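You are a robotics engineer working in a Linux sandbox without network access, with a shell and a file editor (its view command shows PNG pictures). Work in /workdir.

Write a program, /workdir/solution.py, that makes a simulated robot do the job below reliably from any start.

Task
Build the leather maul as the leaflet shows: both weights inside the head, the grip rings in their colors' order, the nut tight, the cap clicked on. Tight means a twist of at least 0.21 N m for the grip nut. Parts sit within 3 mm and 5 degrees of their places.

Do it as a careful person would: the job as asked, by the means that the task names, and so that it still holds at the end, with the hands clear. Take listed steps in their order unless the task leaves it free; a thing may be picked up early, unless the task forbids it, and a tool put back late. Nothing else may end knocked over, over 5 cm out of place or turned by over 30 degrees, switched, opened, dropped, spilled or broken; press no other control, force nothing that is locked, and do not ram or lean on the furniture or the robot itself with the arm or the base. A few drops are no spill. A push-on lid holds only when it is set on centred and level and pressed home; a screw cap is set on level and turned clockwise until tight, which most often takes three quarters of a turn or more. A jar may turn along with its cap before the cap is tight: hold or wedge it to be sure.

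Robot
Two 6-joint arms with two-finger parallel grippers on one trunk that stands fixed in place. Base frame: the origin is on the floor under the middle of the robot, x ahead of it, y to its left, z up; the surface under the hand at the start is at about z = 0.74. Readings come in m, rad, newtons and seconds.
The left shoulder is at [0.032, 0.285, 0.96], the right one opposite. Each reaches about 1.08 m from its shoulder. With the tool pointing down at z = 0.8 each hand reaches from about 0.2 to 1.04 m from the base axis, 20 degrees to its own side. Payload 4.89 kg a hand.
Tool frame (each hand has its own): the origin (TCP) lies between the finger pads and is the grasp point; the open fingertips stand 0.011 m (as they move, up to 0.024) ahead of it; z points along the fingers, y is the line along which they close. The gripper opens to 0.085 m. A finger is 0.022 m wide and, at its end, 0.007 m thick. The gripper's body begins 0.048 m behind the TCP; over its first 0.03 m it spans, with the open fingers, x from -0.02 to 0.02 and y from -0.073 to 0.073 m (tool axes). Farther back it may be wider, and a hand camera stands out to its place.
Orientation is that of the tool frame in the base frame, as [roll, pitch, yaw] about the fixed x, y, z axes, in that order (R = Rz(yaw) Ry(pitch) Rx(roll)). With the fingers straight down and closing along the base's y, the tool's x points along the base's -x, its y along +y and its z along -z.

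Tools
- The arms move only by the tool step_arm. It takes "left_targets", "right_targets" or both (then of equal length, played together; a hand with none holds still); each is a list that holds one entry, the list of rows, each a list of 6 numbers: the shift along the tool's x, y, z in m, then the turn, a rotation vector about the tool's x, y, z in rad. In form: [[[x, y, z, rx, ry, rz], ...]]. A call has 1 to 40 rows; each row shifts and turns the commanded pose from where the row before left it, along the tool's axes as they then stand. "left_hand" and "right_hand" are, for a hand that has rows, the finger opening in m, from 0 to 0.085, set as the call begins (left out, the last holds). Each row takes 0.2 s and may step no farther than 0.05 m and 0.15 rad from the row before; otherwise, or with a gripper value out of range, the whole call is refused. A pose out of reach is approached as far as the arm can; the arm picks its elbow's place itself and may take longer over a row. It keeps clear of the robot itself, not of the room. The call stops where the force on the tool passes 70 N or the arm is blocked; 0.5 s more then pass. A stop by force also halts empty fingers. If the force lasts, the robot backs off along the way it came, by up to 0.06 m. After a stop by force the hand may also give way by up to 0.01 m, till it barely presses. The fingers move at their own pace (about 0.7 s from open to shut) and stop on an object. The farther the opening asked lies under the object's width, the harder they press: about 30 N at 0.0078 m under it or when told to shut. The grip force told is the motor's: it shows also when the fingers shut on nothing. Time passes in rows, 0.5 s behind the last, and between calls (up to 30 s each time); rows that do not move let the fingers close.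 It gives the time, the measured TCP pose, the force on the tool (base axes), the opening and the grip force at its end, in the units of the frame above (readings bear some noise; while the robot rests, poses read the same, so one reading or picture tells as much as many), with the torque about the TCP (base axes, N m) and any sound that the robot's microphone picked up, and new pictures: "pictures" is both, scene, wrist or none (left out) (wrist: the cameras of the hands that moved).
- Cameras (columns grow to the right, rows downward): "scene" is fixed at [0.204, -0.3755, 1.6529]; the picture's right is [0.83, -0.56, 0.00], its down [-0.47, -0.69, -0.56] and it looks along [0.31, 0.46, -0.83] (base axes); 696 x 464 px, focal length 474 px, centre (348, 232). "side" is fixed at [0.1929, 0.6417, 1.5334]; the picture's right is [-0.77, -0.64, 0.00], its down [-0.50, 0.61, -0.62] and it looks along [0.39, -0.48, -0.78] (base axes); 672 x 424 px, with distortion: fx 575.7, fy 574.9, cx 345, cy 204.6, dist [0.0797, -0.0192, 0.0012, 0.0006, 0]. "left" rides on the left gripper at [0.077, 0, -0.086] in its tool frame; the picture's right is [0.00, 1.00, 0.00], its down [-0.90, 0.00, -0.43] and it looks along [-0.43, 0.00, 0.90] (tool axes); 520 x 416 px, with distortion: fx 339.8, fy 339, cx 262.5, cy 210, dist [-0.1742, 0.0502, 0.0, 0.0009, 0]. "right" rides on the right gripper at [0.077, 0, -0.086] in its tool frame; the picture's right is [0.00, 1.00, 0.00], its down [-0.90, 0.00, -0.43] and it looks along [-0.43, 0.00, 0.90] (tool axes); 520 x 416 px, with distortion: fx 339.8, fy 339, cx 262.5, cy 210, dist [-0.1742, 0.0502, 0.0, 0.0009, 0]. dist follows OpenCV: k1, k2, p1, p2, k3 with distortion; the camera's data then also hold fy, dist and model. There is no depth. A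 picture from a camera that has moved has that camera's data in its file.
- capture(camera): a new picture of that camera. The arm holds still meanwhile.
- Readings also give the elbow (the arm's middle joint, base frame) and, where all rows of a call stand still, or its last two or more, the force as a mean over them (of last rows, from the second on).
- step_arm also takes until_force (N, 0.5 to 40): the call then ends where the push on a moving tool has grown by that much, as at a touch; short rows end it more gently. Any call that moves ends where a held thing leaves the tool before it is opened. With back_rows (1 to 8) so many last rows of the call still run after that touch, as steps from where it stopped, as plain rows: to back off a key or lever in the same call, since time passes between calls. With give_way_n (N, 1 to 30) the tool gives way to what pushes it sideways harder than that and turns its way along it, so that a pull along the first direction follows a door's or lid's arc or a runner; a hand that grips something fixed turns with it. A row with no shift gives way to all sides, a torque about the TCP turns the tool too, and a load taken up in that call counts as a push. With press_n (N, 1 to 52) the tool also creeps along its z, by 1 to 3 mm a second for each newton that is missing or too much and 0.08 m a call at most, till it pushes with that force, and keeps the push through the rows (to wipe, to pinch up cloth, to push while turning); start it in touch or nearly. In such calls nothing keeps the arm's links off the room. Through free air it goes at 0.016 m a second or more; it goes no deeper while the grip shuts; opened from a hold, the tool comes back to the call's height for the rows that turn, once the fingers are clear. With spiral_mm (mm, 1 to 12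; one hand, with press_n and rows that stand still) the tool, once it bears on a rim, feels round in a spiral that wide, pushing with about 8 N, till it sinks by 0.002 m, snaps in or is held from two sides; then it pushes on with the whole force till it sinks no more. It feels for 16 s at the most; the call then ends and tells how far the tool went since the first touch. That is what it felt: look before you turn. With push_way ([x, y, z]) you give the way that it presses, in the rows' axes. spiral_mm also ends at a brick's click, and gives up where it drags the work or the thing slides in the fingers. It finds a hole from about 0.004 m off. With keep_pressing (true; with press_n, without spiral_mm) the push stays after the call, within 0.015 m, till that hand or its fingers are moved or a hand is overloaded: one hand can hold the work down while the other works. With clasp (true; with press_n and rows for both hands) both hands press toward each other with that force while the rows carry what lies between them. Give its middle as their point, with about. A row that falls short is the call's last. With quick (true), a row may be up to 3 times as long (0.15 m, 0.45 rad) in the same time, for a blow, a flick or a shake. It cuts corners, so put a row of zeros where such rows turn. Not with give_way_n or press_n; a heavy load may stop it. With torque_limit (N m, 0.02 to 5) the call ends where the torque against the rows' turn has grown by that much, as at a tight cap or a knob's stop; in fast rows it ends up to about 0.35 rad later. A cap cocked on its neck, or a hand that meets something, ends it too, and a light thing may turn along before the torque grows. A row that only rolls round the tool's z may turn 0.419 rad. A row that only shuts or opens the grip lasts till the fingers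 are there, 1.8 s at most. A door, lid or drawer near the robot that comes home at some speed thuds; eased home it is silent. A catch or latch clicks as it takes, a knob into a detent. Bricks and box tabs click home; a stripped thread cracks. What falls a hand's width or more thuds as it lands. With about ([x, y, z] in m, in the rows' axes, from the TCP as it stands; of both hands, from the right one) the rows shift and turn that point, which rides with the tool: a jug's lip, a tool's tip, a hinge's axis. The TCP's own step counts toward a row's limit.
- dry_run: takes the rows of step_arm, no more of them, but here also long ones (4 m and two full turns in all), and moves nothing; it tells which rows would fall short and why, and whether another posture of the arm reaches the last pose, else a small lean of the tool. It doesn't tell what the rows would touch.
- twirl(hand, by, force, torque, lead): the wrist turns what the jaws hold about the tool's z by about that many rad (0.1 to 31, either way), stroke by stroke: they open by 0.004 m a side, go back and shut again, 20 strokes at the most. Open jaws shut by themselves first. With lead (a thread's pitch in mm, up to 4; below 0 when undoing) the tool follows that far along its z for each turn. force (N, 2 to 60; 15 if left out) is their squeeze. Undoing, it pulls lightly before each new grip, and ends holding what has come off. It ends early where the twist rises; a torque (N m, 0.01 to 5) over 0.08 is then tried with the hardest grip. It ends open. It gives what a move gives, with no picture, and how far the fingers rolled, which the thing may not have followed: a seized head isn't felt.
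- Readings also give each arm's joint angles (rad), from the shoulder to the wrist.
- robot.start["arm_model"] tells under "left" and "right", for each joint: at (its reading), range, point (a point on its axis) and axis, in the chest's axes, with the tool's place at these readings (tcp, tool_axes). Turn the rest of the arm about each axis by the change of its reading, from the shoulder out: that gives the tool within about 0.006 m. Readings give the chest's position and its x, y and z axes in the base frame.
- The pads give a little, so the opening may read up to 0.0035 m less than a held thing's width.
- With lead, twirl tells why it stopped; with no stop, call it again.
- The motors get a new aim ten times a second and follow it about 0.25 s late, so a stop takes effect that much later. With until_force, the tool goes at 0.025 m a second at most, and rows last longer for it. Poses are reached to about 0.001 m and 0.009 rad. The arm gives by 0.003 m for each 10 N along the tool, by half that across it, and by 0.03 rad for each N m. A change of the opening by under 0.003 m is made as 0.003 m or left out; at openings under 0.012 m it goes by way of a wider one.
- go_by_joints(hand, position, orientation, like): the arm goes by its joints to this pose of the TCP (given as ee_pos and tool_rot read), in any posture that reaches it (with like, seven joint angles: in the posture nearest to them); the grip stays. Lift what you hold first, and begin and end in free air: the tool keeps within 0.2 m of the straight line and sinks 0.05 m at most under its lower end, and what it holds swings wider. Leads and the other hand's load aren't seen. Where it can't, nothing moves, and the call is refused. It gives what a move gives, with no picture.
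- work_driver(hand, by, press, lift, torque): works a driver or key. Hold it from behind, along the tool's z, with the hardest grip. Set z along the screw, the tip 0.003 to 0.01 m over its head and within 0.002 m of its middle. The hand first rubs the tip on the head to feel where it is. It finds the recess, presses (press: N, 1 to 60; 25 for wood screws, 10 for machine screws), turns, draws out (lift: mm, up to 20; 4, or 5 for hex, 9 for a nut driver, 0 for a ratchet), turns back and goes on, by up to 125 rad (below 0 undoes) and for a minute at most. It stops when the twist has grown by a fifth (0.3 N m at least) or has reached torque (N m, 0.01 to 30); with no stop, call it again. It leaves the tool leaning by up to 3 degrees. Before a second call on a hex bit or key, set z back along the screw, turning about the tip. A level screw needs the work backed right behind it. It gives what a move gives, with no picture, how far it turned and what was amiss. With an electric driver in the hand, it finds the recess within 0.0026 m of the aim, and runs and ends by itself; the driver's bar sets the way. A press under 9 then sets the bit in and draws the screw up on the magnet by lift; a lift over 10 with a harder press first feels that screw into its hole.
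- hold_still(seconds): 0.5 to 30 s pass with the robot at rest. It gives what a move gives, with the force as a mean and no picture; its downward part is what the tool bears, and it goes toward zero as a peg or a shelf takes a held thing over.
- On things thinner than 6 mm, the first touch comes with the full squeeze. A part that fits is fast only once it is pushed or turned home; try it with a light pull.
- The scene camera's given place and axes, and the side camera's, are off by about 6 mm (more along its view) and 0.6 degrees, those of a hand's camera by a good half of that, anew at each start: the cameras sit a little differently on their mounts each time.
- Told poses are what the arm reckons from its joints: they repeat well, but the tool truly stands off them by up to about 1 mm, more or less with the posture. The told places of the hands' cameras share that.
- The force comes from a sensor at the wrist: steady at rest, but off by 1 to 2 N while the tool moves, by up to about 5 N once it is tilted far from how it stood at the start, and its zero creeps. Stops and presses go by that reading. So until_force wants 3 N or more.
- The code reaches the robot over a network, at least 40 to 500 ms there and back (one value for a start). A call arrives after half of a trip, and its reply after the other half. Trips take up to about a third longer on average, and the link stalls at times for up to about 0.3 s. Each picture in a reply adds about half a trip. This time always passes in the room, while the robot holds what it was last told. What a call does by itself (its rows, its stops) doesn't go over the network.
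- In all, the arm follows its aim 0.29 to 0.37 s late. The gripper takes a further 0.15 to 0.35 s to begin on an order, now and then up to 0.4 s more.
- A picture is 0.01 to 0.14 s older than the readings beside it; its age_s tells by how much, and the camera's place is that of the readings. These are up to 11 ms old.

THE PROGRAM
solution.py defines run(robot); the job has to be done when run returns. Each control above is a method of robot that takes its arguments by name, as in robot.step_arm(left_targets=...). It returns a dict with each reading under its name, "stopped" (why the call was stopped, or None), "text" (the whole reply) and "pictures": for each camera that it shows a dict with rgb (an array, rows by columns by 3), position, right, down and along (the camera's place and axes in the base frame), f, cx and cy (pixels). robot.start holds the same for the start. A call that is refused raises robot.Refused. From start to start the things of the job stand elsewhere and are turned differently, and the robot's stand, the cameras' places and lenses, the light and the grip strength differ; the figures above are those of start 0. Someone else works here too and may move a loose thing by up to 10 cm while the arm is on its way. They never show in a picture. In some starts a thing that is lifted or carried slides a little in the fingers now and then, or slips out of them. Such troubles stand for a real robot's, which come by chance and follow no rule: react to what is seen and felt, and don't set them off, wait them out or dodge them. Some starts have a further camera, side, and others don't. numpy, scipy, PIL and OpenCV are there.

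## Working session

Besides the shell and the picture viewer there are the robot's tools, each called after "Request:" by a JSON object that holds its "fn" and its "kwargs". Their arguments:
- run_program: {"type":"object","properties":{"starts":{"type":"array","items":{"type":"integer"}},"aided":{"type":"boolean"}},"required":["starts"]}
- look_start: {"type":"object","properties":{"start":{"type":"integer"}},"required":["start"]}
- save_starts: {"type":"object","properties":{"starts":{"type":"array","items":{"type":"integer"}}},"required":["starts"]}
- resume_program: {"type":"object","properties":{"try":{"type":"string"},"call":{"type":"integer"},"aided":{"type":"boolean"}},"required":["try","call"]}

Start 0 reads:
time: 0.0
left_ee_pos: [0.5283, 0.1869, 1.0912]
left_tool_rot: [-3.141, 0.0, -3.14]
left_force: [0.0, 0.0, 0.0]
left_wrist_torque: [0.0, 0.0, 0.0]
left_opening: 0.0853
left_finger_force: 0.0
left_joint angles: [0.202, 0.04, 0.0, 1.662, 1.702, 1.571, 0.204]
left_elbow: [0.0749, 0.4101, 1.385]
right_ee_pos: [0.6144, -0.3387, 1.0834]
right_tool_rot: [3.14, 0.0, 3.142]
right_force: [0.0, 0.0, 0.0]
right_wrist_torque: [0.0, 0.0, 0.0]
right_opening: 0.0853
right_finger_force: 0.1
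right_joint angles: [-0.096, 0.131, 0.0, 1.583, 1.714, 1.569, -0.098]
right_elbow: [0.1159, -0.418, 1.3812]
chest position: [-0.0, -0.0002, 0.96]
chest axes: [[1.0, 0.0004, 0.0], [-0.0004, 1.0, 0.0], [0.0, 0.0, 1.0]]
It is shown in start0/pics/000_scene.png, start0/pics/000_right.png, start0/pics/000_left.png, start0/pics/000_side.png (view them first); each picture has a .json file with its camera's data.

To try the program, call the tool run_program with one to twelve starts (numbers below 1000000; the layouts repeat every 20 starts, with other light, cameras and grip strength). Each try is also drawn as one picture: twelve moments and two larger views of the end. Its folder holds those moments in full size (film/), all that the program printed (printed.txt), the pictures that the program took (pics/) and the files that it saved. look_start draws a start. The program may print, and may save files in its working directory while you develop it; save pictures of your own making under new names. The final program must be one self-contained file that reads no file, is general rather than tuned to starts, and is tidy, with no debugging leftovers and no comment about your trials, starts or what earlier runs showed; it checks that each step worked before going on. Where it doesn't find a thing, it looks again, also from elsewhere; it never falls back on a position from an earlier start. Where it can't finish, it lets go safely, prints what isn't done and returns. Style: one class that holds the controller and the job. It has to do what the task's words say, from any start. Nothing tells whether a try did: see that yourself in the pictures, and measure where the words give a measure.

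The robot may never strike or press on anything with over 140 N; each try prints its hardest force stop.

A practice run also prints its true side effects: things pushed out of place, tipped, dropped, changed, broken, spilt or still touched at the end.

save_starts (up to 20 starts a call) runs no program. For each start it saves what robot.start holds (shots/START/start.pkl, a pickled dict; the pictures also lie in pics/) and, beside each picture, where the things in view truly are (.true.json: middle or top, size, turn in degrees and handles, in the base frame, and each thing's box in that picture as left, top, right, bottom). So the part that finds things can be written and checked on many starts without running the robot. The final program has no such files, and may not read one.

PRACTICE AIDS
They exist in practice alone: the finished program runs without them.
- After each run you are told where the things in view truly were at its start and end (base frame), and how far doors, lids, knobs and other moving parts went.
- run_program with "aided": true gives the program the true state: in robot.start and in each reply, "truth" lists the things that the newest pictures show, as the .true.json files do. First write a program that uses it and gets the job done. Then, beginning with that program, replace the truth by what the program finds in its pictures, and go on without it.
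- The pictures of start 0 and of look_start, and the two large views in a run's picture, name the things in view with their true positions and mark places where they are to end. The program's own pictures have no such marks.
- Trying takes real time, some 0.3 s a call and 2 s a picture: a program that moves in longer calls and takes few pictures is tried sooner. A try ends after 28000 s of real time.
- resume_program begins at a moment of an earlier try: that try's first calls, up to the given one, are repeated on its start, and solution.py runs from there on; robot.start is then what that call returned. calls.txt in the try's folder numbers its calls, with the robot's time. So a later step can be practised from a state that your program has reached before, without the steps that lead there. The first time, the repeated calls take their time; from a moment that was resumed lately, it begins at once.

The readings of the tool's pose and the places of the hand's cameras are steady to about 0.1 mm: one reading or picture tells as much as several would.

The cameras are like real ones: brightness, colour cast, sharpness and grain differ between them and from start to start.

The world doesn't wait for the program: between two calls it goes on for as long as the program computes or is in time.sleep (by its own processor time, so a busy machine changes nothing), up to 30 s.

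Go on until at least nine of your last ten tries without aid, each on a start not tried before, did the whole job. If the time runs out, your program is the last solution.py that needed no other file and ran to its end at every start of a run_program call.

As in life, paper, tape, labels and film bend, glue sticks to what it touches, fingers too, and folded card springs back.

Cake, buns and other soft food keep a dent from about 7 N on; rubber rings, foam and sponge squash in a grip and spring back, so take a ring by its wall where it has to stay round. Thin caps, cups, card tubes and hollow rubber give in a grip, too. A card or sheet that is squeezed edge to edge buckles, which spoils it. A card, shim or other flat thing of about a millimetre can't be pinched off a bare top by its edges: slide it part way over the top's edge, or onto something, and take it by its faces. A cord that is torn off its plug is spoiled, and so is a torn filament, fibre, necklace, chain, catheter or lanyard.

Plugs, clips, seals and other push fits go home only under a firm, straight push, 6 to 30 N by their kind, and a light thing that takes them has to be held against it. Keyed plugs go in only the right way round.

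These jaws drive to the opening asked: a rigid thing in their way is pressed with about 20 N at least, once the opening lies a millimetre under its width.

```bash
cd /workdir; ls -laR . | head -60; nproc; free -g; python3 -V; python3 -c "import cv2, numpy, scipy; print(cv2.__version__, numpy.__version__, scipy.__version__)"; pip list 2>/dev/null
```

```text
.:
total 16
drwxr-xr-x  4 agent agent 4096 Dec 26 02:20 .
drwxr-xr-x 22 root  root  4096 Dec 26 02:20 ..
drwxr-xr-x  2 agent agent 4096 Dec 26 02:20 pics
drwxr-xr-x  3 agent agent 4096 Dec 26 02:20 start0

./pics:
total 8
drwxr-xr-x 2 agent agent 4096 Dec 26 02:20 .
drwxr-xr-x 4 agent agent 4096 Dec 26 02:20 ..

./start0:
total 12
drwxr-xr-x 3 agent agent 4096 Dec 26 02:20 .
drwxr-xr-x 4 agent agent 4096 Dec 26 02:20 ..
drwxr-xr-x 2 agent agent 4096 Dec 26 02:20 pics

./start0/pics:
total 1520
drwxr-xr-x 2 agent agent   4096 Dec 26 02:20 .
drwxr-xr-x 3 agent agent   4096 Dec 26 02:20 ..
-rw-r--r-- 1 agent agent    269 Jan  1  1970 000_left.json
-rw-r--r-- 1 agent agent 246499 Jan  1  1970 000_left.png
-rw-r--r-- 1 agent agent    270 Jan  1  1970 000_right.json
-rw-r--r-- 1 agent agent 297190 Jan  1  1970 000_right.png
-rw-r--r-- 1 agent agent    198 Jan  1  1970 000_scene.json
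-rw-r--r-- 1 agent agent 508526 Jan  1  1970 000_scene.png
-rw-r--r-- 1 agent agent    276 Jan  1  1970 000_side.json
-rw-r--r-- 1 agent agent 470272 Jan  1  1970 000_side.png
2
               total        used        free      shared  buff/cache   available
Mem:               3           0           3           0           0           3
Swap:              0           0           0
Python 3.13.15
4.12.0 2.3.5 1.16.1
```

View /workdir/start0/pics/000_scene.png

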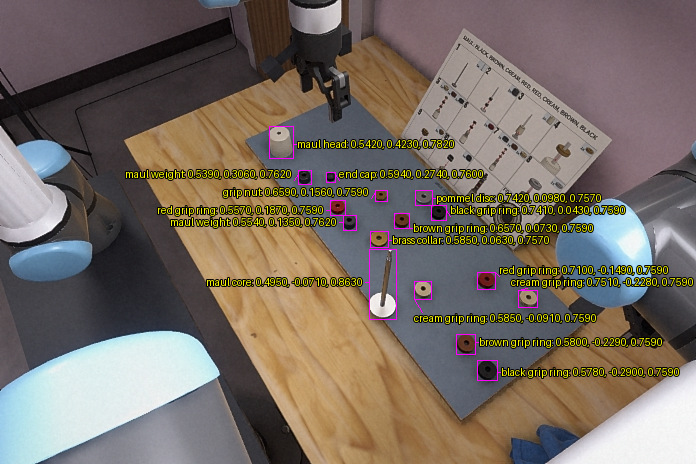

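View /workdir/start0/pics/000_right.png

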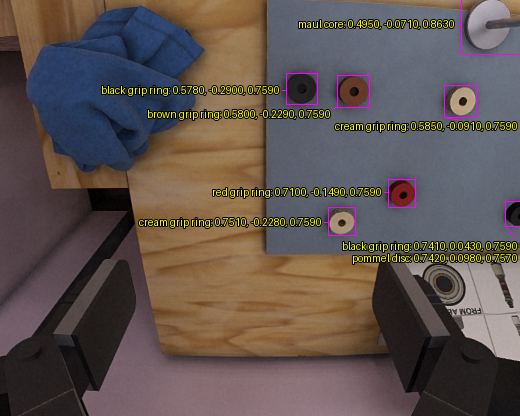

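View /workdir/start0/pics/000_left.png

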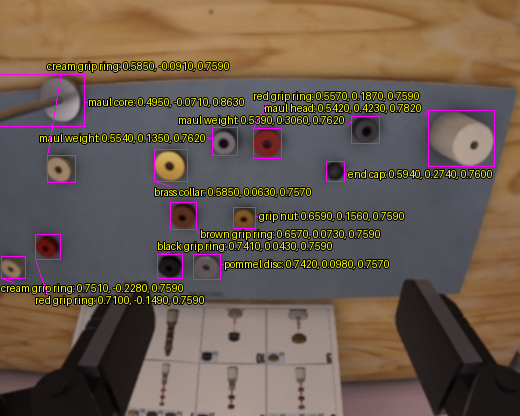

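View /workdir/start0/pics/000_side.png

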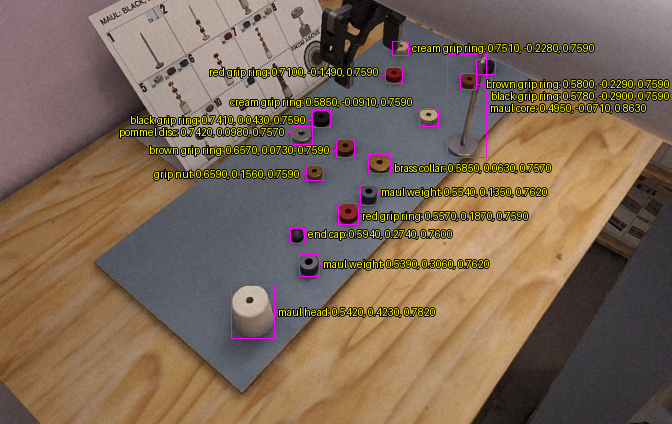

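Request:
{"fn": "save_starts", "kwargs": {"starts": [0,1,2,3,4,5,6,7,8,9,10,11,12,13,14,15,16,17,18,19]}}

```text
shots/0: start.pkl, pics/000_scene.true.json, pics/000_right.true.json, pics/000_left.true.json, pics/000_side.true.json
shots/1: start.pkl, pics/000_scene.true.json, pics/000_right.true.json, pics/000_left.true.json, pics/000_side.true.json
shots/2: start.pkl, pics/000_scene.true.json, pics/000_right.true.json, pics/000_left.true.json, pics/000_side.true.json
shots/3: start.pkl, pics/000_scene.true.json, pics/000_right.true.json, pics/000_left.true.json, pics/000_side.true.json
shots/4: start.pkl, pics/000_scene.true.json, pics/000_right.true.json, pics/000_left.true.json, pics/000_side.true.json
shots/5: start.pkl, pics/000_scene.true.json, pics/000_right.true.json, pics/000_left.true.json, pics/000_side.true.json
shots/6: start.pkl, pics/000_scene.true.json, pics/000_right.true.json, pics/000_left.true.json, pics/000_side.true.json
shots/7: start.pkl, pics/000_scene.true.json, pics/000_right.true.json, pics/000_left.true.json, pics/000_side.true.json
shots/8: start.pkl, pics/000_scene.true.json, pics/000_right.true.json, pics/000_left.true.json, pics/000_side.true.json
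shots/9: start.pkl, pics/000_scene.true.json, pics/000_right.true.json, pics/000_left.true.json, pics/000_side.true.json
shots/10: start.pkl, pics/000_scene.true.json, pics/000_right.true.json, pics/000_left.true.json, pics/000_side.true.json
shots/11: start.pkl, pics/000_scene.true.json, pics/000_right.true.json, pics/000_left.true.json, pics/000_side.true.json
shots/12: start.pkl, pics/000_scene.true.json, pics/000_right.true.json, pics/000_left.true.json, pics/000_side.true.json
shots/13: start.pkl, pics/000_scene.true.json, pics/000_right.true.json, pics/000_left.true.json, pics/000_side.true.json
shots/14: start.pkl, pics/000_scene.true.json, pics/000_right.true.json, pics/000_left.true.json, pics/000_side.true.json
shots/15: start.pkl, pics/000_scene.true.json, pics/000_right.true.json, pics/000_left.true.json, pics/000_side.true.json
shots/16: start.pkl, pics/000_scene.true.json, pics/000_right.true.json, pics/000_left.true.json, pics/000_side.true.json
shots/17: start.pkl, pics/000_scene.true.json, pics/000_right.true.json, pics/000_left.true.json, pics/000_side.true.json
shots/18: start.pkl, pics/000_scene.true.json, pics/000_right.true.json, pics/000_left.true.json, pics/000_side.true.json
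shots/19: start.pkl, pics/000_scene.true.json, pics/000_right.true.json, pics/000_left.true.json, pics/000_side.true.json
```

```bash
cd /workdir; cat start0/pics/*.json; echo; ls -R shots | head -40
```

```text
{"position": [0.4512, 0.1863, 1.178], "right": [-0.0011, 1.0, 0.0014], "down": [0.9024, 0.0004, 0.4311], "along": [0.4311, 0.0017, -0.9024], "f": 339.8, "cx": 262.5, "cy": 210.0, "fy": 339.0, "dist": [-0.1742, 0.0502, 0.0, 0.0009, 0], "model": "radial", "age_s": 0.032}{"position": [0.5373, -0.3397, 1.1693], "right": [-0.0003, 1.0, 0.0027], "down": [0.902, -0.0009, 0.4318], "along": [0.4318, 0.0025, -0.902], "f": 339.8, "cx": 262.5, "cy": 210.0, "fy": 339.0, "dist": [-0.1742, 0.0502, 0.0, 0.0009, 0], "model": "radial", "age_s": 0.033}{"position": [0.204, -0.3755, 1.6529], "right": [0.8266, -0.5628, 0.0], "down": [-0.4674, -0.6864, -0.5571], "along": [0.3136, 0.4605, -0.8304], "f": 473.5, "cx": 348.0, "cy": 232.0, "age_s": 0.091}{"position": [0.1929, 0.6417, 1.5334], "right": [-0.7718, -0.6359, 0.0], "down": [-0.499, 0.6057, -0.6198], "along": [0.3941, -0.4784, -0.7847], "f": 575.7, "cx": 345.0, "cy": 204.6, "fy": 574.9, "dist": [0.0797, -0.0192, 0.0012, 0.0006, 0], "model": "radial", "age_s": 0.089}
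shots:
0
1
10
11
12
13
14
15
16
17
18
19
2
3
4
5
6
7
8
9

shots/0:
pics
start.pkl

shots/0/pics:
000_left.json
000_left.png
000_left.true.json
000_right.json
000_right.png
000_right.true.json
000_scene.json
000_scene.png
000_scene.true.json
000_side.json
000_side.png
000_side.true.json
```

```bash
cd /workdir; cat shots/0/pics/000_scene.true.json; echo; python3 -c "
import pickle
d=pickle.load(open('shots/0/start.pkl','rb'))
for k,v in d.items():
    if k=='pictures':
        for c,p in v.items(): print(c,{a:(b.shape if hasattr(b,'shape') and a=='rgb' else b) for a,b in p.items()})
    else: print(k,v)
"
```

```text
{"time_s": 0.0, "things": [{"name": "maul core", "centre": [0.495, -0.071, 0.863], "size": [0.056, 0.056, 0.222], "yaw": -81.0, "tilt": 0, "foot_top_z": [0.752, 0.974], "box": [369, 249, 396, 319]}, {"name": "maul weight", "centre": [0.554, 0.135, 0.762], "size": [0.03, 0.03, 0.02], "yaw": -6.0, "tilt": 0, "foot_top_z": [0.752, 0.772], "box": [343, 215, 356, 230]}, {"name": "maul weight", "centre": [0.539, 0.306, 0.762], "size": [0.03, 0.03, 0.02], "yaw": -35.0, "tilt": 0, "foot_top_z": [0.752, 0.772], "box": [298, 170, 311, 184]}, {"name": "maul head", "centre": [0.542, 0.423, 0.782], "size": [0.055, 0.055, 0.06], "yaw": 48.0, "tilt": 0, "foot_top_z": [0.752, 0.812], "box": [269, 126, 293, 158]}, {"name": "brass collar", "centre": [0.585, 0.063, 0.757], "size": [0.04, 0.04, 0.01], "yaw": 27.0, "tilt": 0, "foot_top_z": [0.752, 0.762], "box": [370, 231, 388, 247]}, {"name": "black grip ring", "centre": [0.741, 0.043, 0.759], "size": [0.034, 0.034, 0.014], "yaw": -74.0, "tilt": 0, "foot_top_z": [0.752, 0.765], "box": [431, 205, 446, 220]}, {"name": "brown grip ring", "centre": [0.58, -0.229, 0.759], "size": [0.034, 0.034, 0.014], "yaw": -127.0, "tilt": 0, "foot_top_z":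 [0.752, 0.765], "box": [456, 334, 475, 354]}, {"name": "cream grip ring", "centre": [0.751, -0.228, 0.759], "size": [0.034, 0.034, 0.014], "yaw": -105.0, "tilt": 0, "foot_top_z": [0.752, 0.765], "box": [518, 290, 537, 307]}, {"name": "red grip ring", "centre": [0.557, 0.187, 0.759], "size": [0.034, 0.034, 0.014], "yaw": 98.0, "tilt": 0, "foot_top_z": [0.752, 0.765], "box": [330, 200, 345, 215]}, {"name": "red grip ring", "centre": [0.71, -0.149, 0.759], "size": [0.034, 0.034, 0.014], "yaw": 24.0, "tilt": 0, "foot_top_z": [0.752, 0.765], "box": [477, 272, 495, 289]}, {"name": "cream grip ring", "centre": [0.585, -0.091, 0.759], "size": [0.034, 0.034, 0.014], "yaw": -90.0, "tilt": 0, "foot_top_z": [0.752, 0.765], "box": [414, 281, 431, 299]}, {"name": "brown grip ring", "centre": [0.657, 0.073, 0.759], "size": [0.034, 0.034, 0.014], "yaw": -118.0, "tilt": 0, "foot_top_z": [0.752, 0.765], "box": [394, 213, 409, 228]}, {"name": "black grip ring", "centre": [0.578, -0.29, 0.759], "size": [0.034, 0.034, 0.014], "yaw": -71.0, "tilt": 0, "foot_top_z": [0.752, 0.765], "box": [477, 360, 497, 380]}, {"name": "pommel disc", "centre": [0.742, 0.098, 0.757], "size": [0.039, 0.039, 0.01], "yaw": 88.0, "tilt": 0, "foot_top_z": [0.752, 0.762], "box": [415, 190, 432, 205]}, {"name": "grip nut", "centre": [0.659, 0.156, 0.759], "size": [0.028, 0.028, 0.015], "yaw": 160.0, "tilt": 0, "foot_top_z": [0.752, 0.767], "box": [375, 190, 387, 201]}, {"name": "end cap", "centre": [0.594, 0.274, 0.76], "size": [0.022, 0.022, 0.016], "yaw": -128.0, "tilt": 0, "foot_top_z": [0.752, 0.768], "box": [326, 172, 335, 182]}]}
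stopped None
text time: 0.0
left_ee_pos: [0.5283, 0.1869, 1.0912]
left_tool_rot: [-3.141, 0.0, -3.14]
left_force: [0.0, 0.0, 0.0]
left_wrist_torque: [0.0, 0.0, 0.0]
left_opening: 0.0853
left_finger_force: 0.0
left_joint angles: [0.202, 0.04, 0.0, 1.662, 1.702, 1.571, 0.204]
left_elbow: [0.0749, 0.4101, 1.385]
right_ee_pos: [0.6144, -0.3387, 1.0834]
right_tool_rot: [3.14, 0.0, 3.142]
right_force: [0.0, 0.0, 0.0]
right_wrist_torque: [0.0, 0.0, 0.0]
right_opening: 0.0853
right_finger_force: 0.1
right_joint angles: [-0.096, 0.131, 0.0, 1.583, 1.714, 1.569, -0.098]
right_elbow: [0.1159, -0.418, 1.3812]
chest position: [-0.0, -0.0002, 0.96]
chest axes: [[1.0, 0.0004, 0.0], [-0.0004, 1.0, 0.0], [0.0, 0.0, 1.0]]
time 0.0
left_ee_pos [0.5283, 0.1869, 1.0912]
left_tool_rot [-3.141, 0.0, -3.14]
left_force [0.0, 0.0, 0.0]
left_wrist_torque [0.0, 0.0, 0.0]
left_opening 0.0853
left_finger_force 0.0
left_joint angles [0.202, 0.04, 0.0, 1.662, 1.702, 1.571, 0.204]
left_elbow [0.0749, 0.4101, 1.385]
right_ee_pos [0.6144, -0.3387, 1.0834]
right_tool_rot [3.14, 0.0, 3.142]
right_force [0.0, 0.0, 0.0]
right_wrist_torque [0.0, 0.0, 0.0]
right_opening 0.0853
right_finger_force 0.1
right_joint angles [-0.096, 0.131, 0.0, 1.583, 1.714, 1.569, -0.098]
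right_elbow [0.1159, -0.418, 1.3812]
chest position [-0.0, -0.0002, 0.96]
chest axes [[1.0, 0.0004, 0.0], [-0.0004, 1.0, 0.0], [0.0, 0.0, 1.0]]
scene {'position': array([ 0.204 , -0.3755,  1.6529]), 'right': array([ 0.8266, -0.5628,  0.    ]), 'down': array([-0.4674, -0.6864, -0.5571]), 'along': array([ 0.3136,  0.4605, -0.8304]), 'f': 473.5, 'cx': 348.0, 'cy': 232.0, 'age_s': 0.091, 'rgb': (464, 696, 3)}
right {'position': array([ 0.5373, -0.3397,  1.1693]), 'right': array([-3.0e-04,  1.0e+00,  2.7e-03]), 'down': array([ 9.020e-01, -9.000e-04,  4.318e-01]), 'along': array([ 0.4318,  0.0025, -0.902 ]), 'f': 339.8, 'cx': 262.5, 'cy': 210.0, 'fy': 339.0, 'dist': array([-0.1742,  0.0502,  0.    ,  0.0009,  0.    ]), 'model': 'radial', 'age_s': 0.033, 'rgb': (416, 520, 3)}
left {'position': array([0.4512, 0.1863, 1.178 ]), 'right': array([-0.0011,  1.    ,  0.0014]), 'down': array([9.024e-01, 4.000e-04, 4.311e-01]), 'along': array([ 0.4311,  0.0017, -0.9024]), 'f': 339.8, 'cx': 262.5, 'cy': 210.0, 'fy': 339.0, 'dist': array([-0.1742,  0.0502,  0.    ,  0.0009,  0.    ]), 'model': 'radial', 'age_s': 0.032, 'rgb': (416, 520, 3)}
side {'position': array([0.1929, 0.6417, 1.5334]), 'right': array([-0.7718, -0.6359,  0.    ]), 'down': array([-0.499 ,  0.6057, -0.6198]), 'along': array([ 0.3941, -0.4784, -0.7847]), 'f': 575.7, 'cx': 345.0, 'cy': 204.6, 'fy': 574.9, 'dist': array([ 0.0797, -0.0192,  0.0012,  0.0006,  0.    ]), 'model': 'radial', 'age_s': 0.089, 'rgb': (424, 672, 3)}
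arm_model {'left': {'at': [0.20298, 0.04067, 0.0, 1.66155, 1.70222, 1.57062, 0.20403], 'range': [[-2.96706, 2.96706], [-1.65806, 1.95477], [0.0, 0.0], [0.03491, 2.86234], [-1.15192, 4.76475], [-2.96706, 2.96706], [-3.05433, 3.05433]], 'point': [[0.06, 0.42, 0.0], [0.0322, 0.2848, 0.0], [0.0322, 0.2848, 0.0], [0.0755, 0.4097, 0.4246], [0.4561, 0.3313, 0.3733], [0.4305, 0.2069, 0.3733], [0.5285, 0.1867, 0.2733]], 'axis': [[0.0, 0.0, -1.0], [0.2016, 0.9795, 0.0], [0.0, 0.0, 0.0], [0.2016, 0.9795, 0.0], [-0.2016, -0.9795, 0.0], [0.9795, -0.2016, 0.0001], [-0.0001, 0.0001, 1.0]], 'slides': [False, False, False, False, False, False, False], 'tcp': [0.5285, 0.1867, 0.1313], 'tool_axes': [[-1.0, -0.001, -0.0001], [-0.001, 1.0, -0.0001], [0.0001, -0.0001, -1.0]]}, 'right': {'at': [-0.09687, 0.13142, 0.0, 1.58266, 1.71479, 1.5694, -0.09704], 'range': [[-2.96706, 2.96706], [-1.65806, 1.95477], [0.0, 0.0], [0.03491, 2.86234], [-1.15192, 4.76475], [-2.96706, 2.96706], [-3.05433, 3.05433]], 'point': [[0.06, -0.42, 0.0], [0.0733, -0.2826, 0.0], [0.0733, -0.2826, 0.0], [0.1161, -0.4184, 0.4213], [0.5023, -0.4559, 0.3654], [0.5146, -0.3295, 0.3654], [0.6142, -0.3391, 0.2654]], 'axis': [[0.0, 0.0, 1.0], [0.0967, 0.9953, 0.0], [0.0, 0.0, 0.0], [0.0967, 0.9953, 0.0], [-0.0967, -0.9953, 0.0], [-0.9953, 0.0967, -0.0007], [0.0008, 0.0013, -1.0]], 'slides': [False, False, False, False, False, False, False], 'tcp': [0.6143, -0.3389, 0.1234], 'tool_axes': [[-1.0, -0.0002, -0.0008], [-0.0002, 1.0, 0.0013], [0.0008, 0.0013, -1.0]]}}
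```

```bash
cd /workdir; mkdir -p tmp; python3 -c "
import cv2, numpy as np
ims=[cv2.imread(f'shots/{i}/pics/000_scene.png') for i in range(20)]
print([i.shape for i in ims])
for k in range(0,20,4):
    t=[cv2.resize(i,(696,464)) for i in ims[k:k+4]]
    cv2.imwrite(f'tmp/scene_{k}.png',np.vstack([np.hstack(t[:2]),np.hstack(t[2:])]))
im=ims[0][20:220,400:630]
cv2.imwrite('tmp/leaf0.png',cv2.resize(im,None,fx=5,fy=5,interpolation=cv2.INTER_CUBIC))
"
```

```text
[(464, 696, 3), (464, 696, 3), (464, 696, 3), (464, 696, 3), (464, 696, 3), (464, 696, 3), (464, 696, 3), (464, 696, 3), (464, 696, 3), (464, 696, 3), (464, 696, 3), (464, 696, 3), (464, 696, 3), (464, 696, 3), (464, 696, 3), (464, 696, 3), (464, 696, 3), (464, 696, 3), (464, 696, 3), (464, 696, 3)]
```

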